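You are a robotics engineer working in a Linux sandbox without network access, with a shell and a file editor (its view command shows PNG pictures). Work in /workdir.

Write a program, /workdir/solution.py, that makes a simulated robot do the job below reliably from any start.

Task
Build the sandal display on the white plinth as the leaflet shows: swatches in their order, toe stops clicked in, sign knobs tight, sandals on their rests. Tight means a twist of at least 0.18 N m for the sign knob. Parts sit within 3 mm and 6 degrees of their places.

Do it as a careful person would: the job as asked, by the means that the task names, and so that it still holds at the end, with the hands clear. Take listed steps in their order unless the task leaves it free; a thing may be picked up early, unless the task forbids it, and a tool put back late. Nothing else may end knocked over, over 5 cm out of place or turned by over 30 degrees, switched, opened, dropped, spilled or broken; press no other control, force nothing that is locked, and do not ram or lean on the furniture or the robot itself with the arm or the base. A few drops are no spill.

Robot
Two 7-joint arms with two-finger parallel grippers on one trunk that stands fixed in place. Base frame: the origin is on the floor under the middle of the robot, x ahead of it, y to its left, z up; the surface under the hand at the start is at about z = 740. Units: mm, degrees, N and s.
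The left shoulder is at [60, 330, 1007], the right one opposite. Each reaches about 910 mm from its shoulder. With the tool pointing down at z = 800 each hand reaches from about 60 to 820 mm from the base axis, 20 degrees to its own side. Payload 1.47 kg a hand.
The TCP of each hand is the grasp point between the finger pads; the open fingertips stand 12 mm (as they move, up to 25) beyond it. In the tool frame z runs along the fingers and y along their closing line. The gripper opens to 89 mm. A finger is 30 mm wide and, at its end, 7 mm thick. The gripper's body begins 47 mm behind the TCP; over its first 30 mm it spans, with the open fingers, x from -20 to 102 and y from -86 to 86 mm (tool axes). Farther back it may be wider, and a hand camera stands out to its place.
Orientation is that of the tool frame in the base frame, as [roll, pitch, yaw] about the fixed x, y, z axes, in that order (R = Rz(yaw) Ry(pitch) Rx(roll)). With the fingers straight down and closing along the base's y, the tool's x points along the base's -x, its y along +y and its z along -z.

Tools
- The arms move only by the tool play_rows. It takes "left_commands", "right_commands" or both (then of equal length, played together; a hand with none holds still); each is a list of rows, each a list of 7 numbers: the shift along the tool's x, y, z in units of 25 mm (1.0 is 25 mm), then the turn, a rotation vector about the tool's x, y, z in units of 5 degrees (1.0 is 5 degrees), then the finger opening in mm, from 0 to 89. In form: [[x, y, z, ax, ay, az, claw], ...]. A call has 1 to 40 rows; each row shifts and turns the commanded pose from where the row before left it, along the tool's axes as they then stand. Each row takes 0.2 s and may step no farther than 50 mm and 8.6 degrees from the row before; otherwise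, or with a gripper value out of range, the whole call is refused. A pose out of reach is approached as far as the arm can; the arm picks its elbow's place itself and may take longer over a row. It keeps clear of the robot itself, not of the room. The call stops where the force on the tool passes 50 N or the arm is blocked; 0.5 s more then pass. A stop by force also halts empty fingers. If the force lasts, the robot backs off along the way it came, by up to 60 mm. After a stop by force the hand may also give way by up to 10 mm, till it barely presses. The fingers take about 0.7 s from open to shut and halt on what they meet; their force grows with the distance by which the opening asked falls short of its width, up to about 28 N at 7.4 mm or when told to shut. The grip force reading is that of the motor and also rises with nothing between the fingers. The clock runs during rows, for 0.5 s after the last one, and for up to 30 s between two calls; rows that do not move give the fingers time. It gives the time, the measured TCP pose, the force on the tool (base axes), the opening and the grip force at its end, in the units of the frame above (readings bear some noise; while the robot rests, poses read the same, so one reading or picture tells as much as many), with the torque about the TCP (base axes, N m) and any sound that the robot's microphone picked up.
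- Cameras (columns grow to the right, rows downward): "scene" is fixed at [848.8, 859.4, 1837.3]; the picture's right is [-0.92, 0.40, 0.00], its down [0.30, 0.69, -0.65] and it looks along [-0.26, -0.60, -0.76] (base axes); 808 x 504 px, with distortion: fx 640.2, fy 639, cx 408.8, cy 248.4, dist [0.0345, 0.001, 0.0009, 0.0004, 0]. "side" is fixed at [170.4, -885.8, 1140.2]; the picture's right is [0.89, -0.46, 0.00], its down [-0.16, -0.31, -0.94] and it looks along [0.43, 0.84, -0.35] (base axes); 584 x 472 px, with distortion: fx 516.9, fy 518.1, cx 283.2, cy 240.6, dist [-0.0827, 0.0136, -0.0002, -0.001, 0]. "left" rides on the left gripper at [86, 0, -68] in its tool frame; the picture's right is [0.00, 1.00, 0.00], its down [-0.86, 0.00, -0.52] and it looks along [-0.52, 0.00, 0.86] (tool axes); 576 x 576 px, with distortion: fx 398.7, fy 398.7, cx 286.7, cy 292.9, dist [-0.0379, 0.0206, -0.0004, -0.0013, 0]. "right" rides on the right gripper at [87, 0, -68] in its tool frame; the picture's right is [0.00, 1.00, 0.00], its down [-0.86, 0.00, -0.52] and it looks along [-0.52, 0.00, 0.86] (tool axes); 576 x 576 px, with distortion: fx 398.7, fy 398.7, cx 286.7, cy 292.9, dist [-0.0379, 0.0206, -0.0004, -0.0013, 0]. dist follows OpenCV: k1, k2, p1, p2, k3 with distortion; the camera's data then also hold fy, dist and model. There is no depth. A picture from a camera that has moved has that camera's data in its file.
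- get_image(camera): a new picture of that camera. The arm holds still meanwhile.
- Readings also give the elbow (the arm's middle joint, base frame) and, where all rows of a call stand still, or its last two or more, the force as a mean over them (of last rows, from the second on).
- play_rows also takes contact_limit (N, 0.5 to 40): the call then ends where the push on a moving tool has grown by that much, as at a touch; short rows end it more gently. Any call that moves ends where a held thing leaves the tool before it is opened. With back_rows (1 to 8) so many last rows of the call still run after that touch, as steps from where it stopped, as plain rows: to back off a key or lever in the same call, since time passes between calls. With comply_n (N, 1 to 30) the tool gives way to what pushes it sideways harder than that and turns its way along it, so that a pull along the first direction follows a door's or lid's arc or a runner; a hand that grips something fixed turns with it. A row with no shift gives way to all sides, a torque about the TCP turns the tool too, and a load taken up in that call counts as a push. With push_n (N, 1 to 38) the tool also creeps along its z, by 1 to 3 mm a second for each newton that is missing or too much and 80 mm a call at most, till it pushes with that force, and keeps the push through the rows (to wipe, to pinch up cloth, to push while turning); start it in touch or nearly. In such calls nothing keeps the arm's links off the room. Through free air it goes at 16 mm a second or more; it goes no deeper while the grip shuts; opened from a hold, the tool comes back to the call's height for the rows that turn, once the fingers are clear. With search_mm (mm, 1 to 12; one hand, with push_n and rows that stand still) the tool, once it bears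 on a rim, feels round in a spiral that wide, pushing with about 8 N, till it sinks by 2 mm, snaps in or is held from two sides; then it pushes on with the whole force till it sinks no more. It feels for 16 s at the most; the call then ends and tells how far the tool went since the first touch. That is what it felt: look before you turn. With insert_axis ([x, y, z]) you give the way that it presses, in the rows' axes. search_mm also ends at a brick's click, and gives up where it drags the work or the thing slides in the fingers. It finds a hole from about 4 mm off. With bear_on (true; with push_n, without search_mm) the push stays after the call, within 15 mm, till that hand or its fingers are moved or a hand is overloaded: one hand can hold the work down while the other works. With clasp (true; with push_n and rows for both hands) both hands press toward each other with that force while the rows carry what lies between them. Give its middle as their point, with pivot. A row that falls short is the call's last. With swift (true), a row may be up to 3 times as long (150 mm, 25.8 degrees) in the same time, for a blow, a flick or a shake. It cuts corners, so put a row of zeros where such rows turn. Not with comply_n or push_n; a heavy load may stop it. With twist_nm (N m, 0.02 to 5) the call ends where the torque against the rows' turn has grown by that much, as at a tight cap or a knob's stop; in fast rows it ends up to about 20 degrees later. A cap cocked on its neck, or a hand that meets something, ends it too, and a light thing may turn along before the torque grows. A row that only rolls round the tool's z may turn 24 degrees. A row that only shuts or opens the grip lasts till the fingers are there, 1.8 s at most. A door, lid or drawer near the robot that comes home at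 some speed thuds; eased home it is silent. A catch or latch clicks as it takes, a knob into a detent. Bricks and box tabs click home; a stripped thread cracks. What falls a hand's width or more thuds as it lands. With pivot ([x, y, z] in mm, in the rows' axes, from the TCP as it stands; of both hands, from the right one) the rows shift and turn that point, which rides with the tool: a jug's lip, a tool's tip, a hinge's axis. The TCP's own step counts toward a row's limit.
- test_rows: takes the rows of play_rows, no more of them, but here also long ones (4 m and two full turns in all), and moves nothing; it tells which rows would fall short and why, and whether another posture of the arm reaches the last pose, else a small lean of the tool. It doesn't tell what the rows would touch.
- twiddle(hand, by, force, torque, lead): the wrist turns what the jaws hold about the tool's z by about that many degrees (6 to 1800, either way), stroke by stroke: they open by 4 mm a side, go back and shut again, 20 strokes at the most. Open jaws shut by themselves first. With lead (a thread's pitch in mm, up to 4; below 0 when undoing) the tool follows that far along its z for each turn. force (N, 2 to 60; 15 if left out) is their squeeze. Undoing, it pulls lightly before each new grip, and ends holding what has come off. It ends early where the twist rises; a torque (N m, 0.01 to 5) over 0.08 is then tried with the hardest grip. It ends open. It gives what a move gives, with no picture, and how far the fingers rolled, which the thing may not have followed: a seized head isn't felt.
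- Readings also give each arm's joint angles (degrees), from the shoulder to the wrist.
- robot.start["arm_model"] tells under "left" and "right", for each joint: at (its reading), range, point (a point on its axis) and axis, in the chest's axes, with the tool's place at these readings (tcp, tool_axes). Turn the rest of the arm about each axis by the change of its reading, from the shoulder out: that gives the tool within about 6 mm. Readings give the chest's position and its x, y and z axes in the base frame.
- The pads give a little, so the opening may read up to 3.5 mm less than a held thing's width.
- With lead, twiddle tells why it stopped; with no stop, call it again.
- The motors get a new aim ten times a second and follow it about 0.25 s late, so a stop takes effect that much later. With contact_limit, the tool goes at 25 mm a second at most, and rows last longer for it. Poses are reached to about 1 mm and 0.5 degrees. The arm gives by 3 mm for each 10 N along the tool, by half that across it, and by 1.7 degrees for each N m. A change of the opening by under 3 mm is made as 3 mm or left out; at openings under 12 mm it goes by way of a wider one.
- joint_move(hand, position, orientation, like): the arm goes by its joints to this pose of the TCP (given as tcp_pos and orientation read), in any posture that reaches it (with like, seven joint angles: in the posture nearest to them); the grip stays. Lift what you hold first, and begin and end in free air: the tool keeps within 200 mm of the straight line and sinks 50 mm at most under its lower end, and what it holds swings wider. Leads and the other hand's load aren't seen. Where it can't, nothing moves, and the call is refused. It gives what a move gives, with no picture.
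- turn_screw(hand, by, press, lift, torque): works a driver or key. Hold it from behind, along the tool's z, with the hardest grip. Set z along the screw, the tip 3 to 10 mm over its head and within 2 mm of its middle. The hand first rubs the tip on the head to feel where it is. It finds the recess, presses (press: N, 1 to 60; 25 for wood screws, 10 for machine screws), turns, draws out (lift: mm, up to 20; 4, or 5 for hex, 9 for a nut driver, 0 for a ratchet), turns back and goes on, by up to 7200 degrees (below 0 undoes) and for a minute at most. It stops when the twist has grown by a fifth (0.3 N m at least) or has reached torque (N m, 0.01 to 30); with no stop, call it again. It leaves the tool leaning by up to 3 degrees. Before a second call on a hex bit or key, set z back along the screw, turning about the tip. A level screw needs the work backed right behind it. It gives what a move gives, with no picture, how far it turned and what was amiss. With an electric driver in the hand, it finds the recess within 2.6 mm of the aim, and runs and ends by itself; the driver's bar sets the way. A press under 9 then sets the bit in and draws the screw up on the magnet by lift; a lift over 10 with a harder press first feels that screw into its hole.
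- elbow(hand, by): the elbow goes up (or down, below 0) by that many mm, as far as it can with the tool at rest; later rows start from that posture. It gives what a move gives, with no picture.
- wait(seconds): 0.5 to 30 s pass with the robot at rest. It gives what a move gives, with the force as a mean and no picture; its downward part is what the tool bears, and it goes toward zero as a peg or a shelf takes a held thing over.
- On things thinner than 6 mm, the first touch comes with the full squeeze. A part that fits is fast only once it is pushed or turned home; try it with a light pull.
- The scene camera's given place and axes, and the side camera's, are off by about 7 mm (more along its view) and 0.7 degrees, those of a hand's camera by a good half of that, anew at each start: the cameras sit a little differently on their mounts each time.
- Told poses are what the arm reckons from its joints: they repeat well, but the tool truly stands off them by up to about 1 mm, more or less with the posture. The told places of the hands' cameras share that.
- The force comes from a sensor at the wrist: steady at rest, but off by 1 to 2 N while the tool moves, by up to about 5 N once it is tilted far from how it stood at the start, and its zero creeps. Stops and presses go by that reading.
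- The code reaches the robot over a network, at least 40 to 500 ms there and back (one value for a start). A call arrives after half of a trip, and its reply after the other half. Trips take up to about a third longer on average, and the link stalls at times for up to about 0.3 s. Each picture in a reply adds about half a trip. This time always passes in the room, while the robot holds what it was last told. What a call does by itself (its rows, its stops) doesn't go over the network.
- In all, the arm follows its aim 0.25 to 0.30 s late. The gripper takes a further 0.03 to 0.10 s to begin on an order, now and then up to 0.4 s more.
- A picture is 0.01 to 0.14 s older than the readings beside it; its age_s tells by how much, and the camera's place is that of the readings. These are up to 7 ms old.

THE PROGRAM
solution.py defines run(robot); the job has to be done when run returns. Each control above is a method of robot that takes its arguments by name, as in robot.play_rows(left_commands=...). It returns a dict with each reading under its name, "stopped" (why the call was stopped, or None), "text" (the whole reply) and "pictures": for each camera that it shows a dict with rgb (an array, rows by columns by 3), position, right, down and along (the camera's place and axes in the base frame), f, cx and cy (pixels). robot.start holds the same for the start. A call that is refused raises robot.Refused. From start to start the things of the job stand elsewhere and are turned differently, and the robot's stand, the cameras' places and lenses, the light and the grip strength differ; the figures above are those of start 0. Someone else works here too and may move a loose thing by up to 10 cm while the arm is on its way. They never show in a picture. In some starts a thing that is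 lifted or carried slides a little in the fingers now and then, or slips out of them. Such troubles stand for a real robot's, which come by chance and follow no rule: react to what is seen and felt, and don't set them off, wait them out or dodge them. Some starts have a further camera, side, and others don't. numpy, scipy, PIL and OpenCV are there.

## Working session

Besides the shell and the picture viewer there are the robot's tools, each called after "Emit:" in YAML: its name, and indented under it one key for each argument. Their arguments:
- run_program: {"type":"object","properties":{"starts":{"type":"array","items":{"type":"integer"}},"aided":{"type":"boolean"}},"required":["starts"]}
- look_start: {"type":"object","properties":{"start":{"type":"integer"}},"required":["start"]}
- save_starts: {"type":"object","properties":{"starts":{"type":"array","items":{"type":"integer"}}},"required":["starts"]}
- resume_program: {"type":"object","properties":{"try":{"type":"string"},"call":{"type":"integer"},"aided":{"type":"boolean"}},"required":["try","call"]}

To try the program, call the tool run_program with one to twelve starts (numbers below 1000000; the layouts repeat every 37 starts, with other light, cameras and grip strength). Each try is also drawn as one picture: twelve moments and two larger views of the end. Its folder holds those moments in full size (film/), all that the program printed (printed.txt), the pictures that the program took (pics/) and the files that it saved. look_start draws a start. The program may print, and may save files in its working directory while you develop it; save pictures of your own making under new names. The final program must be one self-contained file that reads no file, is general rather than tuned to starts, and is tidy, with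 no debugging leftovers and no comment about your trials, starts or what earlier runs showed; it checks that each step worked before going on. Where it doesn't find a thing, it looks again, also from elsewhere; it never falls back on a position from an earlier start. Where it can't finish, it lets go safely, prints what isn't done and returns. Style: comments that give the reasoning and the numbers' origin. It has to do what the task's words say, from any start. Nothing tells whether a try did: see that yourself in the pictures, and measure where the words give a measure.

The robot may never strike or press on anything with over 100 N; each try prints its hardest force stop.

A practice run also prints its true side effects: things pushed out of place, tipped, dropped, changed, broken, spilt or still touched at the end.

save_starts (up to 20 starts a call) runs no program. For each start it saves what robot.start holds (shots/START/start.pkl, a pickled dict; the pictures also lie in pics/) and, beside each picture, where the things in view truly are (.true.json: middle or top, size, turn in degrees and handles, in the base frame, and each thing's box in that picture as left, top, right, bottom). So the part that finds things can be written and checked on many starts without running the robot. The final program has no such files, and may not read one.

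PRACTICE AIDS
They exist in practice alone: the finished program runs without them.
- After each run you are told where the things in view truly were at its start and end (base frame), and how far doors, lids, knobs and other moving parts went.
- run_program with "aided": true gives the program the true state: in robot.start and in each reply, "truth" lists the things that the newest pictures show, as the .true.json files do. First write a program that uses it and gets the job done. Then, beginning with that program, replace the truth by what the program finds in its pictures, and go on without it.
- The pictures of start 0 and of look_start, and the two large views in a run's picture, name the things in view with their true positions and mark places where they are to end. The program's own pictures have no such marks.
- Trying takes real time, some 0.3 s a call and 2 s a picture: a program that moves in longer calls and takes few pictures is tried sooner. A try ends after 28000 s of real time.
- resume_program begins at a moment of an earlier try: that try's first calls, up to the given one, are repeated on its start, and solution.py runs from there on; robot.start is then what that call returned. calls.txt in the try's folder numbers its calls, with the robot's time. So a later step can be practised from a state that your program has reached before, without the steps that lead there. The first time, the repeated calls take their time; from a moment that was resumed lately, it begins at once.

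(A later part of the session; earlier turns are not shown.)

```bash
cd /workdir; cat src/f_parts.py
```

```text
# ----------------------------------------------------------------------------------------------
# The parts: how each can lie, how it can be gripped, and how it is found.
# ----------------------------------------------------------------------------------------------


class Grip:
    """A tool pose in a part's frame, the width between the pads, and a cost in seconds.

    The hand may close in rolled a little to one side; the pads then tip the part square to them."""

    def __init__(self, tool, width, cost, roll=0.0):
        self.tool, self.width, self.cost = tool, width, cost
        self.closing_in = turned(tool, spin(X * roll), apply(tool, Z * (fingertip(width) - 5)))


def grips(width, patch, tips, angles, frame=np.eye(4), cost=0.0):
    """Grips that close along a frame's y on a patch, given by its half width along x and its range along z.

    tips are the x and the z that the middle of the fingertips' edge may have. At angle 0 the
    fingers come down the frame's z. Only what lies 2 mm inside the pads' rim counts as held."""
    x, z = np.meshgrid(np.linspace(-patch[0], patch[0], 9), np.linspace(*patch[1], 25))
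    points, out = np.c_[x.ravel(), np.zeros(x.size), z.ravel()], []
    for turn, x, z in itertools.product(angles, *tips):
        axes = tool_axes(0, turn)
        across, _, along = ((points - (x, 0, z)) @ axes).T
        share = np.mean((np.abs(across) < 13) & (along < -2) & (along > -36))
        if share > 0.15:
            tool = frame @ pose((x, 0, z) - fingertip(width) * axes[:, 2], axes)
            out.append(Grip(tool, width, cost + 0.08 * abs(turn) + 0.15 * abs(x) + 3 * max(0.45 / share - 1, 0) ** 2))
    return out


def both_ways(width, patch, tips, angles, frame, cost=0.0):
    """The same grips with the camera on either side."""
    return [grip for turn in (0, 180) for grip in grips(width, patch, tips, angles, frame @ pose(R=spin(Z * turn)), cost)]


def clear_grips(holds, shape):
    """Those of some equally wide grips to which the hand can come without running into the part itself."""
    tools, hand = np.array([grip.tool for grip in holds]), hand_boxes(holds[0].width + 6)
    gaps = np.min([clearance(moved(hand, backed(tools, mm)), shape.boxes) for mm in (0, 20)], axis=0)
    return [grip for grip, gap in zip(holds, gaps) if gap > 0.5]


def flipped(shape, turn):
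    """The motion that turns a part about its middle."""
    return turned(np.eye(4), spin(turn), shape.middle)


class Part:
    def __init__(self, name, shape, colour, holds, lies, turns=1, doubles=()):
        """lies are the turns that lay it down from upright. It is alike in so many turns about
        its z (24 stands for a round part), and nearly alike when turned into one of its doubles."""
        self.name, self.shape, self.colour, self.turns = name, shape, colour, turns
        self.grips = [grip for width in {grip.width for grip in holds}
                      for grip in clear_grips([grip for grip in holds if grip.width == width], shape)]
        self.lies = [spin(turn) for turn in lies]
        self.doubles = [flipped(shape, turn) for turn in doubles]
        self.stands = shape.size.max() < 60 and shape.size.min() > 19      # by itself, on a flat top
        self.play = (0.5, 0.5, 0.1, 0.1, 0.1, 1)       # how far it can shift and turn in its seat
        self.pose = None
        self.sure = False                      # whether it has been seen there from close by
        self.lost_at = None                    # where to begin a search

    def boxes(self):
        return moved(self.shape.boxes, self.pose)

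    def middle(self):
        return apply(self.pose, self.shape.middle)

    def alike(self):
        return pose(R=spin(np.arange(self.turns)[:, None] * Z * 360 / self.turns))

    def miss(self, target):
        """How far it is from a pose: mm at its middle, and degrees."""
        off = np.linalg.norm(self.middle() - apply(target, self.shape.middle))
        if self.turns == 24:
            return off, angle(self.pose[:3, 2], target[:3, 2])
        return off, np.linalg.norm(spin_of((inverse(self.pose) @ target @ self.alike())[:, :3, :3]), axis=1).min()

    def tilt(self):
        return angle(self.pose[:3, 2], Z)

    def lose(self, at):
        self.pose, self.sure, self.lost_at = None, False, at

    def evidence(self, T, views, obstacles):
        """Pixels of edge that speak for a pose, less those that are missing.

        Each view is fitted by itself, so that the cameras' own small errors do not count."""
        total = 0.0
        for view in views:
            own = fit(self.shape, T, [view], obstacles, (2, 2, 2, 4, 4, 4), (4, 3, 2, 2))[0]
            match = Match(self.shape, own, view, grown(obstacles, -0.8), 2)
            total += match.support(width=0.7) - 0.35 * match.length.sum()
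            if self.name == 'sign':
                total += 500 * lettering(own, view, obstacles)
        return total


def lettering(T, view, obstacles):
    """Correlation of the sign's face with the ink of its words, which both faces bear alike."""
    ink = np.array(list('16545627844326645652002863237524736857620155563773353666459636664694496443795862'), float)
    face = np.sign(apply(inverse(T), view.eye)[0])
    y, z = np.meshgrid(np.linspace(-98.75, 98.75, len(ink)) * face, np.arange(20, 37, 2))
    points = apply(T, np.stack([np.full(y.shape, 7 * face), y, z], -1))
    shown = view.shows(points[4], obstacles)
    if shown.sum() < 40 or abs(unit(view.eye - points[4, 40]) @ T[:3, 0]) < 0.3:
        return 0.0
    return np.corrcoef(view.sample(view.picture(), view.project(points))[..., 0].mean(0)[shown], ink[shown])[0, 1]


UP, OVER = (0, 0, 0), (0, 180, 0)
ACROSS = pose(R=spin(Z * 90))
SLANTS = (0, 10, -10, 20, -20, 30, -30, 38, -38, 45, -45, 55, -55)
ALL_ROUND = SLANTS + (180,) + tuple(sign * turn for turn in (5, 15, 70, 90, 102, 112, 125, 135, 145) for sign in (1, -1))
OFF_CENTRE = (0, 6, -6, 10.5, -10.5)


def rolled(width, patch, height):
    """Grips for a round part so close to a pole that the hand must lean past it sideways."""
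    return [Grip(grip.tool, width, grip.cost + 10, roll) for roll in (10, -10)
            for grip in grips(width, patch, ((11.5, -11.5), (height,)), (0, 5, -5, 10, -10))]


def end_to_end(height):
    """Grips on the two ends of a round part that lies on its side; they serve to fetch it nearer."""
    return grips(height, (5, (-5, 5)), ((0, 8, -8), (-9, -5)), (0,), pose((0, 0, height / 2), spin(X * 90)), 6)


def swatch(colour):
    side = (0, (1.3, 19.5))
    holds = grips(26, side, (OFF_CENTRE, (6, 10, 12.7, 14.5)), ALL_ROUND) + rolled(26, side, 11) + end_to_end(24)
    return Part(f'{colour} swatch', swatch_shape(colour), colour, holds, [UP, (0, 27, 0), (0, 90, 0)], 24, [OVER])


def holder():
    patch, tips = (12, (0, 26)), (OFF_CENTRE, (6, 10.5, 13, 17))
    holds = grips(24, patch, tips, ALL_ROUND, ACROSS) + grips(50, patch, tips, ALL_ROUND, cost=1.5)
    holds += [grip for turn in (0, 180) for grip in both_ways(
        26, (13, (-12, 12)), ((0,), (-8, -3)), SLANTS[:9], pose((0, 0, 13), spin(Z * turn) @ spin(Y * 90)) @ ACROSS, 6)]
    return Part('ticket holder', holder_shape(), 'black', holds, [UP, (0, 90, 0), (90, 0, 0)], 2,
                [(0, 90, 0), (0, 180, 0), (0, 270, 0)])


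def ticket():
    holds = both_ways(2, (13, (28, 42)), ((0,), (26,)), SLANTS[:7], ACROSS)
    return Part('ticket', ticket_shape(), 'yellow', holds, [(0, 90, 0)])


def post(name, height):
    holds = grips(16, (8, (height - 20, height)), ((0, 5, -5), (height - 20, height - 14)), SLANTS + (65, -65))
    return Part(name, post_shape(height), None, holds, [(0, 90, 0)], 4)


def rest(name):
    holds = [grip for x, cost in ((7, 0), (-20, 2), (30, 2)) for grip in both_ways(
        54, (13, (-8, 0)), ((0,), (-11,)), SLANTS[:9], pose((x, 0, rest_top(x))), cost)]
    return Part(name, rest_shape(), 'brown', holds, [(0, -1, 0), (0, 20, 0), (0, 190, 0), (90, 0, 0), (-90, 0, 0)])


def stop(name):
    holds = grips(12.7, (0, (0, 21.5)), ((0, 6, -6), (7, 11, 14)), SLANTS + (65, -65))
    return Part(name, stop_shape(), 'brass', holds, [(0, 90, 0)], 24)


def pole(name):
    holds = [grip for z, cost in ((110, 0), (85, 2)) for grip in grips(
        12, (6, (z, z + 20)), ((0, 6, -6), (z,)), SLANTS[5:] + (65, -65), cost=cost)]
    return Part(name, pole_shape(), None, holds, [(0, 90, 0)], 4)


def sign():
    """It is taken by its faces, or by its long edges where it lies flat."""
    holds = []
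    for y in (0, 25, -25, 50, -50, 75, -75):
        holds += grips(14, (13, (34, 56)), ((0,), (32, 38, 44)), SLANTS + (50, -50, 62, -62), pose((0, y, 0)) @ ACROSS,
                       (y / 30) ** 2)
        holds += both_ways(56, (13, (-7, 7)), ((0,), (-4, 0)), SLANTS[:9], pose((0, y, 28), spin(Y * 90)) @ ACROSS,
                           15 + (y / 30) ** 2)
    return Part('sign', sign_shape(), 'teal', holds, [UP, (0, 90, 0)], 2, [OVER])


def knob(name):
    rim = (0, (6, 20))
    holds = grips(27, rim, (OFF_CENTRE, (6.5, 10, 13)), ALL_ROUND) + rolled(27, rim, 9) + end_to_end(20)
    return Part(name, knob_shape(), 'black', holds, [UP, (0, 45, 0), (0, 90, 0), OVER], 24)


def sandal(name, side):
    holds = both_ways(51, (13, (0, 14)), ((0,), (3, 7)), SLANTS[:9], sandal_waist(side))
    return Part(name, sandal_shape(side), 'tan', holds, [UP])


def guesses(part, views, kit, area, count):
    """Resting poses whose footprints cover the part's colour, as the views see it on the table."""
    cell = 3.0
    x, y = np.meshgrid(np.arange(*area[0], cell), np.arange(*area[1], cell), indexing='ij')
    floor, found = floor_height(x, y), []
    compact = part.shape.size.max() < 60
    for lie in part.lies:
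        body = (corners(part.shape.boxes).reshape(-1, 3) - part.shape.middle) @ lie.T
        points = apply(kit, np.stack([x, y, floor - body[:, 2].min()], -1))
        votes, seen = np.zeros(x.shape, np.float32), np.full(x.shape, 0.3, np.float32)
        for view in views:
            shown = view.shows(points.reshape(-1, 3)).reshape(x.shape)
            votes += view.sample(view.colour(part.colour), view.project(points)) * shown
            seen += shown
        votes /= seen
        for yaw in range(0, 360 // part.turns if abs(lie[2, 2]) > 0.999 else 360, 45 if compact else 10):
            reach = int(np.linalg.norm(body[:, :2], axis=1).max() / cell) + 5
            outline = (body @ spin(Z * yaw).T)[:, 1::-1] / cell + reach
            inside = np.zeros((2 * reach + 1,) * 2, np.uint8)
            cv2.fillConvexPoly(inside, cv2.convexHull(outline.round().astype(np.int32)), 1)
            around = cv2.dilate(inside, np.ones((7, 7))) - inside
            kernel = inside / inside.sum() - 0.6 * around / around.sum()
            score = cv2.filter2D(votes, -1, kernel, borderType=cv2.BORDER_CONSTANT)
            for _ in range(count):
                i, j = np.unravel_index(score.argmax(), score.shape)
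                found.append((score[i, j], pose(points[i, j], kit[:3, :3] @ spin(Z * yaw) @ lie) @ pose(-part.shape.middle)))
                score[np.hypot(x - x[i, j], y - y[i, j]) < 28] = 0
    found.sort(key=lambda entry: -entry[0])
    return [T for score, T in found[:None if compact else 14 * count] if score > max(0.1, 0.35 * found[0][0])]


def sightings(part, views, kit, obstacles, area, count):
    """Distinct places where the part may be, as (share of its edges found, pose), the best first."""
    def fitted(T, reaches):
        point = apply(T, part.shape.middle)
        near = sorted((view for view in views if view.shows(point[None])[0]),
                      key=lambda view: np.linalg.norm(view.eye - point))[:4]
        if not near:
            return 0.0, T
        scale = max(1.0, 350 / np.linalg.norm(near[0].eye - point))
        T, share, length = fit(part.shape, T, near, obstacles, (20, 20, 3, 12, 12, 20), (scale * reaches[0],) + reaches)
        # Little of an outline proves little, and nothing stands in the table or hangs in the air.
        low = apply(inverse(kit) @ T, part.shape.vertices)
        over = (low[:, 2] - floor_height(low[:, 0], low[:, 1])).min()
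        return share * min(1.0, length / 200) * ramp(over, -9, -3) * ramp(over, 45, 25), T

    def distinct(entries, each):
        kept = []
        for share, T in sorted(entries, key=lambda entry: -entry[0]):
            point = apply(T, part.shape.middle)
            if share > 0.15 and sum(np.linalg.norm(apply(other, part.shape.middle) - point) < 15 for _, other in kept) < each:
                kept.append((share, T))
        return kept

    rough = distinct([fitted(T, (7, 3)) for T in guesses(part, views, kit, area, count)], 4)
    return distinct([fitted(T, (3, 2, 2)) for _, T in rough[:6 * count]], 1)
```

```bash
cd /workdir; cat src/h_bench.py
```

```text
# ----------------------------------------------------------------------------------------------
# The bench: what is known to stand where, and how to look at it.
# ----------------------------------------------------------------------------------------------

TABLE_HEIGHT = 740.0                   # as the task states it
WHOLE_TABLE = ((-210, 345), (-600, 500))
SEEN = 0.38                            # share of its edges by which a part counts as seen


class Bench:
    def __init__(self, robot):
        self.link = Link(robot)
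        self.arms = self.left, self.right = Arm(self.link, 'left'), Arm(self.link, 'right')
        self.plinth, self.fixtures = plinth_shape(), fixture_boxes()
        self.kit = None
        self.parts = []
        # Till they are seen, the leaflet may be anywhere behind the board, and the parts anywhere on it.
        self.leaflet = box((0, 250), (-280, 390), (-20, 330), pose((220, 0, -20), spin(Y * 30)))
        self.unseen = np.vstack([box((-220, 300), (-500, 500), (-40, 50)),
                                 box((-60, 100), (380, 440), (0, 195)), box((-60, 100), (-440, -380), (0, 195))])

    def other(self, arm):
        return self.right if arm is self.left else self.left

    def nearer(self, point):
        """The arm for a place; the one that is already at work keeps it if the place is near the middle."""
        return min(self.arms, key=lambda arm: np.linalg.norm(point - arm.shoulder) + 60 * self.parked(arm))

    def things(self, without=()):
        """Boxes of all that stands on the table."""
        boxes = [moved(self.fixtures, self.kit)]
        boxes += [part.boxes() for part in self.parts if part.pose is not None and part not in without]
        return np.vstack(boxes)

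    def surroundings(self, without=()):
        if self.kit is None:
            return box((200, 1500), (-1500, 1500), (0, TABLE_HEIGHT + 215))
        # Other people's things begin 80 mm beyond the board's right edge: small cubes, then taller ones.
        zones = np.vstack([self.leaflet, self.unseen, box((105, 290), (-700, -517), (-40, 3)),
                           box((-300, 600), (-1200, -700), (-40, 200))])
        return np.vstack([self.things(without), moved(zones, self.kit)])

    def obstacles(self, arm, without=()):
        return np.vstack([self.surroundings(without), grown(self.other(arm).own_boxes(), 10)])

    def way_to(self, arm, T, opening=None):
        start, obstacles, hand = arm.stance(), self.obstacles(arm), arm.hand()
        for goal in arm.stances(T):
            way = arm.route(start, goal, hand, hand if opening is None else hand_boxes(opening), obstacles)
            if way and arm.reaches(way):
                return way
        return None

    def go(self, arm, T, opening=None):
        way = self.way_to(arm, T, opening)
        if not way:
            self.unwind(arm)
            way = self.way_to(arm, T, opening)
        if not way:
            raise Trouble(f'the {arm.name} arm finds no free way')
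        arm.follow(way, opening)

    def unwind(self, arm):
        """To an easy posture, high over the arm's own side, from which most ways are open."""
        here = arm.stance()
        for out, up in ((430, 60), (380, 130), (480, 0)):
            place = arm.shoulder + out * unit((here.p - arm.shoulder) * (1, 1, 0)) + Z * up
            heading = arm.bearing(place) + np.clip(here.heading - arm.bearing(here.p), -90, 90)
            way = self.way_to(arm, pose(place, tool_axes(heading)))
            if way:
                return arm.follow(way)
        log('no unwind')  #DEV

    def berth_of(self, arm):
        """Out to its own side and high up, where the other arm has the whole plinth."""
        return arm.shoulder + (250, arm.side * 260, 90)

    def parked(self, arm):
        return np.linalg.norm(arm.tool()[:3, 3] - self.berth_of(arm)) < 30

    def park(self, arm):
        place = self.berth_of(arm)
        for attempt in range(2):
            if self.parked(arm):
                return
            here = arm.stance()
            roll = np.clip(here.heading - arm.bearing(here.p), -120, 120)
            for turn in (roll, 0, -roll):
                way = self.way_to(arm, pose(place, tool_axes(arm.bearing(place) + turn)))
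                if way:
                    return arm.follow(way)
            self.unwind(arm)
        raise Trouble(f'the {arm.name} arm finds no way aside')

    def use(self, arm):
        self.park(self.other(arm))
        return arm

    def snap(self, arm):
        view = arm.view()
        view.others = self.other(arm).own_boxes()
        keep(view, arm, self)  #DEV
        return view

    def look(self, arm, points, distance, prefer=None, without=(), leans=(-20, 0, 20, 40)):
        """A picture of some points from about that distance.

        prefer(sight, tools) gives further costs, in seconds, for the lines of sight on offer."""
        points = np.atleast_2d(points)
        middle = (points.min(0) + points.max(0)) / 2
        rolls, leans, scales = np.reshape(np.meshgrid(np.arange(-165, 166, 22), leans, (1, 1.25, 1.6, 2)), (3, -1))
        axes = tool_axes(arm.bearing(middle) + rolls, leans)
        sight = axes @ CAMERA[:3, 2]
        tools = pose(middle - sight * (distance * scales)[:, None] - axes @ CAMERA[:3, 3], axes)
        gaps, strain = arm.room(tools, hand_boxes(WIDE_OPEN), self.obstacles(arm))
        cost = 4 * strain + 12 * (scales - 1) + np.where(gaps < 13, np.inf, 0)
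        cost += prefer(sight, tools) if prefer else 0
        here, things = arm.stance(), grown(self.things(without), -1) if self.kit is not None else ()
        for k in np.nonzero(np.isfinite(cost))[0]:
            eye = apply(tools[k], CAMERA[:3, 3])
            cost[k] += 25 * np.mean(ray_lengths(eye, points - eye, things) < 1)
            cost[k] += 0.6 * here.seconds_to(Stance.near(tools[k], arm.bearing(middle) + rolls[k]))
        for attempt in range(16):
            k = cost.argmin()
            way = np.isfinite(cost[k]) and self.way_to(arm, tools[k], WIDE_OPEN)
            if way:
                arm.follow(way, WIDE_OPEN)
                return self.snap(arm)
            cost += 6 * (np.linalg.norm(spin_of(axes[k].T @ axes), axis=1) < 30)
            cost[k] = np.inf
            if attempt == 7:
                self.unwind(arm)
        raise Trouble(f'the {arm.name} arm finds no place to look from')

    def find_kit(self):
        """Find the plinth, learn from it how the hands' cameras truly sit, and survey the board."""
        height = TABLE_HEIGHT - TABLE_Z
        first = [View(self.link.robot.start['pictures'][arm.name], arm.told(), arm.width(), arm.seat)
                 for arm in self.arms]
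        kit = find_plinth(self.plinth, first, height)
        for arm, x in ((self.left, 500), (self.right, 500), (self.left, 650), (self.right, 400)):
            if kit is None:
                first.append(self.look(self.use(arm), (x, 60 * arm.side, height), 480, leans=(10, 25, 40)))
                kit = find_plinth(self.plinth, first[::-1], height)
        if kit is None:
            raise Trouble('the plinth was not found')
        self.kit, views, touches = kit, [], []
        for arm in self.arms:
            self.use(arm)
            rolls = np.array([-140, -70, 0, 70, 140])
            if arm.stance().heading > arm.bearing(kit[:3, 3]):
                rolls = rolls[::-1]
            own = []
            for roll, lean in zip(rolls, (10, 45, -5, 40, 15)):
                wanted = tool_axes(arm.bearing(kit[:3, 3]) + roll, lean)
                own.append(self.look(arm, kit[:3, 3], 330, leans=(-5, 10, 25, 45), prefer=lambda sight, tools: (
                    np.linalg.norm(spin_of(wanted.T @ tools[:, :3, :3]), axis=1))))
            arm.seat.white = white_of(own, self.kit)
            self.kit, found = calibrate(self.plinth, self.kit, own, self.fixtures, False)
            if np.median(found) < 0.4:
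                raise Trouble(f'the {arm.name} camera does not show the plinth well enough')
            touches.append(self.touch_plinth(arm))
            views += self.survey(arm) + own
        self.kit[2, 3] = np.mean(touches)
        for arm, touch in zip(self.arms, touches):
            arm.seat.offset[2] = self.kit[2, 3] - touch
        for view in views:
            view.update()
        # The survey sees the plinth from far aside, which tells its turn from that of the cameras.
        for _ in range(2):
            self.kit = calibrate(self.plinth, self.kit, views, self.fixtures, True)[0]
        log('kit', self.kit[:3, 3], round(yaw_of(self.kit), 2), touches, [arm.seat.offset for arm in self.arms])  #DEV
        return views

    def touch_plinth(self, arm):
        """The height of the plinth's top as this arm reckons it, by a light touch of the fingertips."""
        spot, opening = apply(self.kit, (-70, 0, 0)), 40.0
        here = arm.stance()
        heading = arm.bearing(spot) + np.clip(here.heading - arm.bearing(here.p), -120, 120)
        self.go(arm, pose(spot + Z * 110, tool_axes(heading)), opening)
        arm.straight_to(pose(spot + Z * (fingertip(opening) + 10), tool_axes(heading)))
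        if not arm.shift(Z * -22, mm=1.5, contact_limit=3)['stopped']:
            raise Trouble('the plinth is not where it was seen')
        height = arm.told()[2, 3] - fingertip(arm.width())
        arm.shift(Z * 100)
        return height

    def survey(self, arm):
        """Four pictures of the arm's half of the board, each slanted another way."""
        views = []
        for x, y, slant in ((-130, 370, (0.15, -0.1)), (-40, 330, (-0.3, 0.35)), (70, 340, (0.35, 0.3)), (170, 330, (0, -0.1))):
            wanted = unit((slant[0], slant[1] * arm.side, -1))
            views.append(self.look(arm, apply(self.kit, (x, y * arm.side, BOARD_Z)), 400, leans=(0, 15, 30, 45),
                                   prefer=lambda sight, tools: 0.4 * angle(sight, wanted)))
        return views

    def read_leaflet(self):
        """Find where the leaflet stands, and read the swatches' order, far to near, from its plan."""
        shape, views = leaflet_shape(), []
        starts = [self.kit @ pose((x, y, TABLE_Z), spin(Z * yaw))
                  for x in (235, 260, 285) for y in range(-100, 121, 20) for yaw in (-7, 0, 7)]

        def facing(sight, tools):
            return 0.5 * angle(sight, (0.8, 0, -0.6))

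        for arm, y in ((self.right, 0), (self.left, 60), (self.right, -60)):
            views.append(self.look(self.use(arm), apply(self.kit, (300, y, 70)), 400, facing, leans=(-40, -25, -10)))
            rough = sorted((fit(shape, T, views, (), ON_SURFACE, (12, 7, 3)) for T in starts), key=lambda r: -r[1])
            T, share, _ = max((fit(shape, T, views, (), (9, 9, 2, 1, 2, 5), (6, 4, 3, 2, 2)) for T, _, _ in rough[:6]),
                              key=lambda r: r[1])
            log('leaflet', (inverse(self.kit) @ T)[:3, 3], yaw_of(T), share)  #DEV
            if share > SEEN:
                self.leaflet = grown(moved(shape.boxes, inverse(self.kit) @ T), 5)
                view = self.look(arm, apply(T, on_leaflet(0.77, 0.15)), 200, facing, leans=(-40, -25, -10, 5))
                order = swatch_order(view, fit(shape, T, [view], (), (2, 2, 1, 0.3, 0.3, 0.3), (6, 4, 3, 2, 2))[0])
                if order:
                    return order
        raise Trouble('the leaflet could not be read')

    def spot(self, parts, views, area=WHOLE_TABLE):
        """Give those of the parts a pose that the views show at a place not taken by another."""
        offers, things = [], self.things()
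        for shape in {part.shape for part in parts}:
            alike = [part for part in parts if part.shape is shape]
            count = 8 if alike[0].colour == 'black' else 2 + len(alike)
            offers += [(share, T, shape) for share, T in sightings(alike[0], views, self.kit, things, area, count)]
        for share, T, shape in sorted(offers, key=lambda offer: -offer[0]):
            waiting = [part for part in parts if part.shape is shape and part.pose is None]
            others = [part.boxes() for part in self.parts if part.pose is not None]
            core = grown(moved(shape.boxes, T), -5)[None]
            if waiting and share > 0.3 and (not others or clearance(core, np.vstack(others))[0] > 0):
                waiting[0].pose, waiting[0].sure = T, False
                log('spot', waiting[0].name, share, self.where(waiting[0]))  #DEV

    def where(self, part):  #DEV
        return apply(inverse(self.kit), part.middle()).round(1), round(part.tilt(), 1), round(yaw_of(part.pose), 1), truth_error(part)  #DEV

    def search(self, part, thorough):
        """Look round the place where a part was lost, or else over the whole table."""
        if not thorough and part.lost_at is not None:
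            x, y, _ = apply(inverse(self.kit), part.lost_at)
            point, arm, views = apply(self.kit, (x, y, BOARD_Z)), self.use(self.nearer(part.lost_at)), []
            for _ in range(3):
                views.append(self.look(arm, point, 380, prefer=from_new_side(views, 40), leans=(0, 15, 30, 45)))
            return self.spot([part], views, ((x - 240, x + 240), (y - 240, y + 240)))
        for arm in sorted(self.arms, key=self.parked):
            views = self.survey(self.use(arm))
            for x in (-150, 0, 180):
                views.append(self.look(arm, apply(self.kit, (x, 80 * arm.side, 0)), 380, prefer=from_new_side(views[4:], 40)))
            self.spot([part], views)
            if part.pose is not None:
                return

    def confirm(self, part, view, doubt=(0.5, 0.5, 0.4, 1, 1, 2)):
        """Whether a picture shows the part about where it is thought to be; if so, refine its pose.

        One picture tells little along its line of sight, so only clear evidence shifts the pose."""
        T, share, length = fit(part.shape, part.pose, [view], self.things([part]), doubt, (12, 8, 5, 3, 2, 2))
        log('confirm', part.name, share, length, (T - part.pose)[:3, 3], spin_of(T[:3, :3] @ part.pose[:3, :3].T))  #DEV
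        show(part, T, view, self, 'confirm %.2f' % share)  #DEV
        if share < SEEN or length < 60:
            return False
        part.pose = T
        return True

    def close_look(self, part, views):
        points = apply(part.pose, part.shape.middle + np.vstack([np.eye(3), -np.eye(3)]) * part.shape.size * 0.3)
        distance = 150 + 0.65 * part.shape.size.max()
        views.append(self.look(self.use(self.nearer(part.middle())), points, distance, from_new_side(views, 45), [part]))

    def examine(self, part):
        """Close pictures from several sides tell the part's pose, and that it is this part.

        The dark parts are told apart here: a place that shows another one is handed over to it."""
        views, x, y = [], *apply(inverse(self.kit), part.middle())[:2]
        reach = 45 + part.shape.size.max() / 2
        area = ((x - reach, x + reach), (y - reach, y + reach))
        rivals = {other.shape: other for other in self.parts if other.colour == part.colour == 'black'}
        self.close_look(part, views)
        for _ in range(4):
            self.close_look(part, views)
            near = [other for other in self.parts if other.pose is not None and other.colour == part.colour
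                    and np.linalg.norm(other.middle() - part.middle()) < 20]
            things = self.things(near)
            T, share, length = fit(part.shape, part.pose, views, things, (8, 8, 3, 6, 6, 8))
            offers = [(share * min(1.0, length / 200) + 0.02, T, part)]
            if part.colour and (share < 0.5 or not part.sure):
                for kind in {**rivals, part.shape: part}.values():
                    offers += [(share, T, kind) for share, T in sightings(kind, views, self.kit, things, area, 2)
                               if np.linalg.norm(apply(T, kind.shape.middle) - part.middle()) < 30]
            share, T, kind = max(offers, key=lambda offer: offer[0])
            log('examine', part.name, [(k.name, round(s, 2), round(angle(P[:3, 2], Z))) for s, P, k in offers])  #DEV
            for view in views[-2:]: show(kind, T, view, self, 'examine %.2f' % share)  #DEV
            if share < SEEN:
                if len(views) < 3:
                    continue
                return False
            if kind is not part:
                self.hand_over(kind.shape, T)
                return False
            if part.sure or not part.doubles:
                break
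            poses = [T] + [T @ double for double in part.doubles]
            # Parts come upright unless they have toppled, so that pose needs less proof.
            scores = [part.evidence(P, views, things) + 25 * (P[2, 2] > 0.8) for P in poses]
            part.pose = T = fit(part.shape, poses[np.argmax(scores)], views, things, reaches=(4, 3, 2, 2))[0]
            log('doubles', np.round(scores))  #DEV
            if np.diff(np.sort(scores))[-1] > 22:
                break
        part.pose, part.sure = levelled(T, part), True
        log('located', part.name, self.where(part))  #DEV
        return True

    def hand_over(self, shape, T):
        """One of the parts of this shape that has not been seen from close by is at T."""
        unsure = [part for part in self.parts if part.shape is shape and not part.sure]
        if unsure:
            part = min(unsure, key=lambda p: 0 if p.pose is None else np.linalg.norm((p.pose - T)[:3, 3]))
            part.pose = T

    def locate(self, part):
        for attempt in range(5):
            if part.pose is None:
                self.search(part, thorough=attempt > 2)
            if part.pose is not None:
                if self.examine(part):
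                    return
                part.lose(part.middle())
        raise Trouble(f'the {part.name} was not found')


def swatch_order(view, leaflet):
    """The colours of the five dots in the leaflet's plan, or None if they are not clear.

    Only the dots' differences from their mean count, so cast, exposure and blur drop out."""
    dots = apply(leaflet, on_leaflet(0.7225, np.linspace(0.1937, 0.0567, 5)))
    seen, known = (np.log(rgb + 6) - np.log(rgb + 6).mean(0) for rgb in (
        view.sample(view.picture(), view.project(dots)[None])[0], np.array(list(PRINTED.values()), float)))
    order = linear_sum_assignment(-seen @ known.T)[1]
    likeness = np.corrcoef(seen.ravel(), known[order].ravel())[0, 1]
    log('order', order, likeness)  #DEV
    return [list(PRINTED)[k] for k in order] if likeness > 0.85 and view.shows(dots).all() else None


def from_new_side(views, degrees):
    """A preference for lines of sight that are steep, yet that far from all earlier ones."""
    def prefer(sight, tools):
        short = sum(np.maximum(degrees - angle(sight, view.camera[:3, 2]), 0) for view in views)
        return 0.4 * short + 0.08 * np.maximum(angle(sight, -Z) - (35 if views else 0), 0)
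    return prefer


def levelled(T, part):
    """A round part that lies or leans, turned about its own axis so that its y is level."""
    if part.turns < 24 or angle(T[:3, 2], Z) < 4:
        return T
    return T @ pose(R=spin(Z * np.degrees(np.arctan2(T[2, 1], T[2, 0]))))
```

```bash
cd /workdir; cat src/i_porter.py
```

```text
# ----------------------------------------------------------------------------------------------
# Carrying: choosing a grip that suits both ends of the way, picking up, and setting in.
# ----------------------------------------------------------------------------------------------

APPROACH = 45.0        # back along the fingers; from there the hand camera has the part in mid-picture
HOVER = 14.0           # between a carried part and the mouth of its seat
TOUCH = 3.5            # N; the force reading wavers by up to 2 N while the tool moves


class Place:
    """Where a part is to go: equally good poses, in the base frame or on another part.

    It goes in along its z by depth. A wobbly seat would give way to a part that is rubbed round on
    it. A fine fit is only tried from upright. Once in, the part is shifted by nudge, in its own
    axes; settles is how it sinks when it is let go."""

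    def __init__(self, poses, depth=0.0, base=None, wobbly=False, fine=False, nudge=None, settles=np.eye(4)):
        self.poses, self.depth, self.base = poses, depth, base
        self.wobbly, self.fine, self.nudge, self.settles = wobbly, fine, nudge, settles

    def goals(self):
        return self.base.pose @ self.poses if self.base else self.poses

    def has(self, part):
        off, turn = part.miss(self.goals()[0] @ self.settles)
        log('miss', part.name, round(off, 1), round(turn, 1), truth_error(part))  #DEV
        return off < 2.8 and turn < 5.5            # the task allows 3 mm and 6 degrees


def stand_off(arm, tools, hand, obstacles):
    """For each tool pose, the shift to where it is approached from, and whether that is free.

    That is back along the fingers, or straight up where the arm cannot reach so far back."""
    back = -APPROACH * tools[:, :3, 2]
    back[np.isinf(Posture(arm.shoulder, shifted(tools, back)).strain())] = APPROACH * Z
    gaps, strain = arm.room(shifted(tools, back), hand, obstacles)
    return back, (gaps > 2.5) & np.isfinite(strain)


class Prices:
    """For each pose of a part and each of its grips: the tool's pose, heading and stand-off, how far
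    the fingers can open there, and a cost in seconds. slacks are openings beyond the part, with costs."""

    def __init__(self, arm, part, tools, slacks, obstacles):
        self.tools = tools
        widths, size = np.array([grip.width for grip in part.grips]), self.tools.shape[:2]
        posture = Posture(arm.shoulder, self.tools.reshape(-1, 4, 4))
        self.heading = arm.bearing(self.tools[..., :3, 3]) + posture.roll.reshape(size)
        self.cost, self.opening, self.back = np.full(size, np.inf), np.zeros(size), np.zeros(size + (3,))
        strain = posture.strain().reshape(size)
        for width, (slack, extra) in itertools.product(set(widths), slacks):
            todo = np.isfinite(strain) & (self.tools[..., 2, 2] < 0.1) & (widths == width) & np.isinf(self.cost)
            gaps = np.zeros(size)
            gaps[todo] = arm.room(self.tools[todo], hand_boxes(width, width + slack), obstacles)[0]
            todo &= gaps > 1.8
            self.back[todo], free = stand_off(arm, self.tools[todo], hand_boxes(width + slack), obstacles)
            self.cost[todo] = np.where(free, (extra + 8 * strain + 2 * ramp(gaps, 6, 1.8))[todo], np.inf)
            self.opening[todo] = width + slack

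    def like(self, i, k):
        """Which entries have the tool turned within 25 degrees of that entry's."""
        return np.einsum('...ij,ij', self.tools[..., :3, :3], self.tools[i, k, :3, :3]) > 1 + 2 * np.cos(np.radians(25))


class Errand:
    """One planned pick and place."""

    def __init__(self, arm, part, grip, opening, way, back, place, choice):
        self.arm, self.part, self.grip, self.opening, self.way, self.back = arm, part, grip, opening, way, back
        self.place, self.choice = place, choice


def way_in(goal, depth):
    """The direction out of a seat; on a flat top that is simply up."""
    return goal[:3, 2] if depth else Z


class Porter(Bench):
    def plan(self, part, place, limit=np.inf):
        """The cheapest errand that brings a part to a place, or None."""
        obstacles, starts, goals = self.surroundings([part]), part.pose @ part.alike(), place.goals()
        picks = starts[:, None] @ np.array([grip.closing_in for grip in part.grips])
        puts = goals[:, None] @ np.array([grip.tool for grip in part.grips])
        taking = [Prices(arm, part, picks, ((16, 0), (8, 4)), obstacles) for arm in self.arms]
        giving = [Prices(arm, part, puts, ((10, 0),), obstacles) for arm in self.arms]
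        # The hand turns by 40 degrees a second, and a change of arms takes a few seconds.
        total = np.array([(a.cost + np.abs(a.heading - arm.stance().heading) / 80 + 4 * self.parked(arm))[:, None]
                          + b.cost + np.abs(a.heading[:, None] - b.heading) / 40
                          for arm, a, b in zip(self.arms, taking, giving)]) + [grip.cost for grip in part.grips]
        for attempt in range(16):
            side, i, j, k = np.unravel_index(total.argmin(), total.shape)
            if not total[side, i, j, k] < limit:
                return None
            arm, grip, opening = self.use(self.arms[side]), part.grips[k], taking[side].opening[i, k]
            if attempt == 8:
                self.unwind(arm)
            pick, put, back = taking[side].tools[i, k], giving[side].tools[j, k], taking[side].back[i, k]
            way = self.way_to(arm, shifted(pick, back), opening)
            log('plan', part.name, arm.name, round(total[side, i, j, k], 1), 'grip', grip.width, grip.tool[:3, 3], round(angle(grip.tool[:3, 2], -Z)), 'open', opening, 'headings', round(taking[side].heading[i, k]), round(giving[side].heading[j, k]), 'way', bool(way))  #DEV
            if not way:
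                total[side] += 6 * taking[side].like(i, k)[:, None]
                total[side, i, :, k] = np.inf
            elif self.can_carry(arm, part, grip, way, pick, put, way_in(goals[j], place.depth) * (place.depth + HOVER)):
                part.pose = starts[i]
                return Errand(arm, part, grip, opening, way, back, place, j)
            else:
                total[side] += 6 * giving[side].like(j, k)
                total[side, i, j, k] = np.inf
        return None

    def can_carry(self, arm, part, grip, way, pick, put, above):
        obstacles = self.obstacles(arm, [part])
        hand = np.vstack([hand_boxes(grip.width), moved(part.shape.boxes, inverse(grip.tool))])
        lift = self.lift_needed(arm, pick, hand, obstacles)
        passed = np.array([shifted(pick, (way[-1].p - pick[:3, 3]) / 2), shifted(put, above / 2), backed(put, APPROACH / 2)])
        if lift is None or arm.room(passed, hand_boxes(grip.width + 8), obstacles)[0].min() < 1.5:
            log('  no lift or passage', lift)  #DEV
            return False
        down = Stance.near(pick, way[-1].heading)
        for hover in arm.stances(shifted(put, above)):
            onward = arm.route(down.at(down.p + Z * lift), hover, hand, hand, obstacles)
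            if onward and arm.reaches(way + [down] + onward + [hover.at(put[:3, 3])]):
                return True
        log('  no onward', bool(onward))  #DEV
        return False

    @staticmethod
    def lift_needed(arm, tool, hand, obstacles):
        """How far the hand must rise till its load is out of any hole and clear of its neighbours."""
        heights = np.arange(15, 140, 5.0)
        clear = arm.room(shifted(tool, heights[:, None] * Z), hand, obstacles)[0] >= 7
        return heights[clear.argmax()] if clear.any() else None

    def resting_place(self, part, lie, goal):
        """Poses at up to three free, flat spots on the way to the goal, where a part can be taken anew."""
        body = (corners(part.shape.boxes).reshape(-1, 3) - part.shape.middle) @ lie.T
        reach = np.linalg.norm(body[:, :2], axis=1).max()
        x, y = np.mgrid[-150:320:15, -450:451:15].reshape(2, -1)
        floor = floor_height(x, y)
        flat = np.all([floor_height(x + u, y + v) == floor for u, v, _ in oblong(reach + 8, reach + 8, 0)], axis=0)
        spots = self.kit @ pose(np.c_[x, y, floor][flat])
        hollows = moved(np.vstack([box((-140, 75), (108, 136), (0, 6)), box((-145, -119), (-140, -88), (0, 6))]), self.kit)
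        room = clearance(moved(box((-reach, reach), (-reach, reach), (30, 110)), spots), self.surroundings([part]))
        room = np.minimum(room, clearance(moved(box((-reach, reach), (-reach, reach), (4, 30)), spots),
                                          np.vstack([self.surroundings([part])[3:], hollows])))
        points, ends = spots[:, :3, 3], (part.middle(), goal[:3, 3])
        far = np.max([np.linalg.norm(points - self.arms[int(end[1] < 0)].shoulder, axis=1) for end in ends], axis=0)
        cost = np.maximum(far, 560) + 0.2 * sum(np.linalg.norm(points - end, axis=1) for end in ends) - 8 * room
        cost[(room < 10) | (np.linalg.norm(points - ends[0], axis=1) < 40)] = np.inf
        poses, turns = [], spin(np.arange(0, 360, 15)[:, None] * Z)
        while len(poses) < 3 and np.isfinite(cost).any():
            point = points[cost.argmin()]
            poses.append(pose(point - Z * body[:, 2].min(), turns @ lie) @ pose(-part.shape.middle))
            cost[np.linalg.norm(points - point, axis=1) < 70] = np.inf
        if not poses:
            raise Trouble(f'there is no room to set the {part.name} down')
        return Place(np.concatenate(poses))

    def next_errand(self, part, place, regripped):
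        """Straight to the place if that is easy; else the part is stood up or laid down on the way."""
        goal, errand = place.goals()[0], None
        if not (place.fine and part.tilt() > 10):
            errand = self.plan(part, place, np.inf if regripped or not part.stands else 28)
        if not errand and part.stands:
            errand = self.plan(part, self.resting_place(part, np.eye(3), goal)) or self.plan(part, place)
            errand = errand or self.plan(part, self.resting_place(part, spin(Y * 90), goal))
        if not errand:
            raise Trouble(f'no grip brings the {part.name} to its place')
        return errand

    def close_in(self, errand):
        """Go to a part, see that it is still there, and shut the fingers on it."""
        arm, part, grip = errand.arm, errand.part, errand.grip
        arm.follow(errand.way, errand.opening)
        planned, part.sure = part.pose, False
        if not self.confirm(part, self.snap(arm)):
            raise Trouble(f'the {part.name} is not where it was')
        off, turn = part.miss(planned)
        if off > 6 or turn > 8:
            raise Trouble(f'the {part.name} has moved')
        tool = part.pose @ grip.closing_in
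        arm.settle(shifted(tool, errand.back), 1.0)
        if arm.straight_to(tool, mm=6, contact_limit=6)['stopped']:
            self.withdraw(arm)
            raise Trouble(f'the fingers met something at the {part.name}')
        arm.settle(tool, 0.8)
        arm.grip(0)
        log('gripped', part.name, arm.width(), grip.width, truth_error(part))  #DEV
        # The pads centre the part and turn it square; along them it stays where it was.
        arm.part, arm.span = part, grip.width
        arm.held = pose((inverse(arm.tool()) @ tool)[:3, 3] * (1, 0, 1)) @ inverse(grip.tool)
        if not arm.holds():
            self.let_go(arm, errand.opening)
            raise Trouble(f'the fingers did not get the {part.name}')

    def pick(self, errand):
        arm, part = errand.arm, errand.part
        self.close_in(errand)
        taken_from, part.pose = arm.tool() @ arm.held, None
        lift = self.lift_needed(arm, arm.tool(), arm.hand(), self.obstacles(arm)) or 60.0
        arm.source = Place(taken_from[None], max(lift - 12, 0) if angle(taken_from[:3, 2], Z) < 8 else 0)
        if arm.shift(Z * lift, mm=12)['stopped'] or not arm.holds():
            raise Trouble(f'the {part.name} did not come along')

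    def check_hold(self, arm, view):
        """See whether the held part has slid or swivelled between the pads, and if so, refit it.

        The hand camera sees it from one side only, so a part that seems in place is left as it is."""
        part, before = arm.part, view.tool @ arm.held
        (firm, firm_share, _), (free, share, length) = (
            fit(part.shape, before, [view], (), doubt, reaches, view.tool[:3, :3]) for doubt, reaches in (
                ((0.3, 0.2, 0.3, 0.2, 0.3, 0.2), (6, 4, 3, 2, 2)), ((2, 0.2, 4, 0.2, 4, 0.2), (24, 16, 10, 5, 3, 2, 2))))
        shift = np.linalg.norm(apply(firm, part.shape.middle) - apply(before, part.shape.middle))
        slid = share > SEEN and length > 60 and (shift > 1.6 or share > firm_share + 0.15)
        log('in hand', part.name, 'SLID' * int(slid), round(firm_share, 2), round(shift, 1), round(share, 2), round(length), view.tool[:3, :3].T @ (apply(free, part.shape.middle) - apply(before, part.shape.middle)), round(view.tool[:3, 1] @ spin_of(free[:3, :3] @ before[:3, :3].T), 1), truth_error(part, before), truth_error(part, free))  #DEV
        show(part, free, view, self, 'hand %.2f' % share)  #DEV
        DEV['views'][-1]['held'] = (part.name, arm.held) if 'DEV' in globals() else 0  #DEV
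        if slid:
            arm.held = inverse(view.tool) @ free

    def put(self, arm, place, choice):
        """Carry the held part to a place, set it in and let go."""
        part = arm.part

        def aim():
            goal = place.goals()[choice]
            return goal @ inverse(arm.held), way_in(goal, place.depth)

        tool, axis = aim()
        self.go(arm, shifted(tool, axis * (place.depth + HOVER)))
        for _ in range(3):
            view = self.snap(arm)
            if not arm.holds():
                raise Trouble(f'the {part.name} has slipped out')
            self.check_hold(arm, view)
            if place.base:
                view.others = np.vstack([view.others, moved(part.shape.boxes, view.tool @ arm.held)])
                self.confirm(place.base, view, place.base.play)
            tool, axis = aim()
            if self.lower(arm, tool, axis, place):
                goal = place.goals()[choice]
                if place.nudge is not None:
                    arm.shift(goal[:3, :3] @ place.nudge)
                self.let_go(arm, arm.span + 10)
                part.pose = goal @ place.settles
                part.sure = self.confirm(part, self.snap(arm))
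                return
            arm.straight_to(shifted(tool, axis * (place.depth + HOVER)), mm=12)
        raise Trouble(f'the {part.name} does not go into its place')

    def lower(self, arm, tool, axis, place):
        """Bring the tool down along the axis to a pose, feeling for the mouth of the seat."""
        def short():
            return (arm.tool() - tool)[:3, 3] @ axis

        def descend(to, mm, limit=TOUCH):
            arm.shift(axis * (to - short()), mm, contact_limit=limit)
            if not arm.holds():
                raise Trouble(f'the {arm.part.name} has slipped out')

        depth, mouth = place.depth, shifted(tool, axis * (place.depth + 4))
        arm.straight_to(mouth, mm=8, contact_limit=6)
        arm.settle(mouth)
        descend(depth - 6, 1.5)
        log('  touch', round(short(), 1), 'of', depth, arm.read('contact_force'))  #DEV
        if depth and place.wobbly:
            # Taps in rings, 1.3 mm apart: about the play of the pins in their holes.
            sideways = spin(swing(Z, axis))
            for offset in np.vstack([ring(1.3 * k, 0, count=5 * k) for k in (1, 2, 3)]):
                if short() < depth - 3:
                    break
                arm.shift(axis * (depth + 2.5 - short()))
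                arm.settle(shifted(tool, axis * (depth + 2.5) + sideways @ offset))
                descend(depth - 6, 1.5)
                log('  peck', offset, round(short(), 1))  #DEV
        elif depth and short() > depth - 3:
            arm.press(-axis, 9, search_mm=4)
            log('  search', round(short(), 1), (arm.tool() - tool)[:3, 3])  #DEV
        if depth > 6 and 1.5 < short() < depth - 3:
            descend(-3, 4 if depth > 12 else 1.5, 5)
            if short() > 2.5:
                arm.press(-axis, 11, search_mm=1.5)
        log('  seated', round(short(), 1), (arm.tool() - tool)[:3, 3], arm.read('contact_force'))  #DEV
        return short() < (2.5 if depth else 4)

    def let_go(self, arm, opening):
        arm.part.pose, arm.part = arm.tool() @ arm.held, None
        arm.grip(max(opening, 14))             # under 12 mm the fingers go by way of a wider opening
        self.withdraw(arm)

    @staticmethod
    def withdraw(arm):
        tool = arm.tool()
        arm.straight_to(shifted(tool, stand_off(arm, tool[None], arm.hand(), ())[0][0]), mm=20)

    def recover(self):
        """After trouble: put back what is still held, and note where anything else was lost."""
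        for arm in self.arms:
            if arm.part and arm.holds():
                try:
                    arm.shift(Z * (self.lift_needed(arm, arm.tool(), arm.hand(), self.obstacles(arm)) or 30), mm=12)
                    self.put(arm, arm.source, 0)
                except Trouble:
                    log('could not put back')  #DEV
            if arm.part:
                part, at = arm.part, apply(arm.tool() @ arm.held, arm.part.shape.middle)
                if arm.holds():
                    arm.shift(Z * -250, mm=5, contact_limit=TOUCH)
                self.let_go(arm, arm.span + 16)
                part.lose(at)

    def bring(self, part, place):
        """Find a part, carry it to its place and see it there; after any trouble, look and try again."""
        regripped, failures = False, 0
        for _ in range(12):
            try:
                if not part.sure:
                    self.locate(part)
                if place.has(part):
                    return
                errand = self.next_errand(part, place, regripped)
                self.pick(errand)
                self.put(errand.arm, errand.place, errand.choice)
                regripped = part.tilt() < 10
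            except Trouble as trouble:
                log('TROUBLE', trouble)  #DEV
                self.recover()
                failures += 1
                if failures == 5:
                    raise
        raise Trouble(f'the {part.name} does not stay in its place')
```

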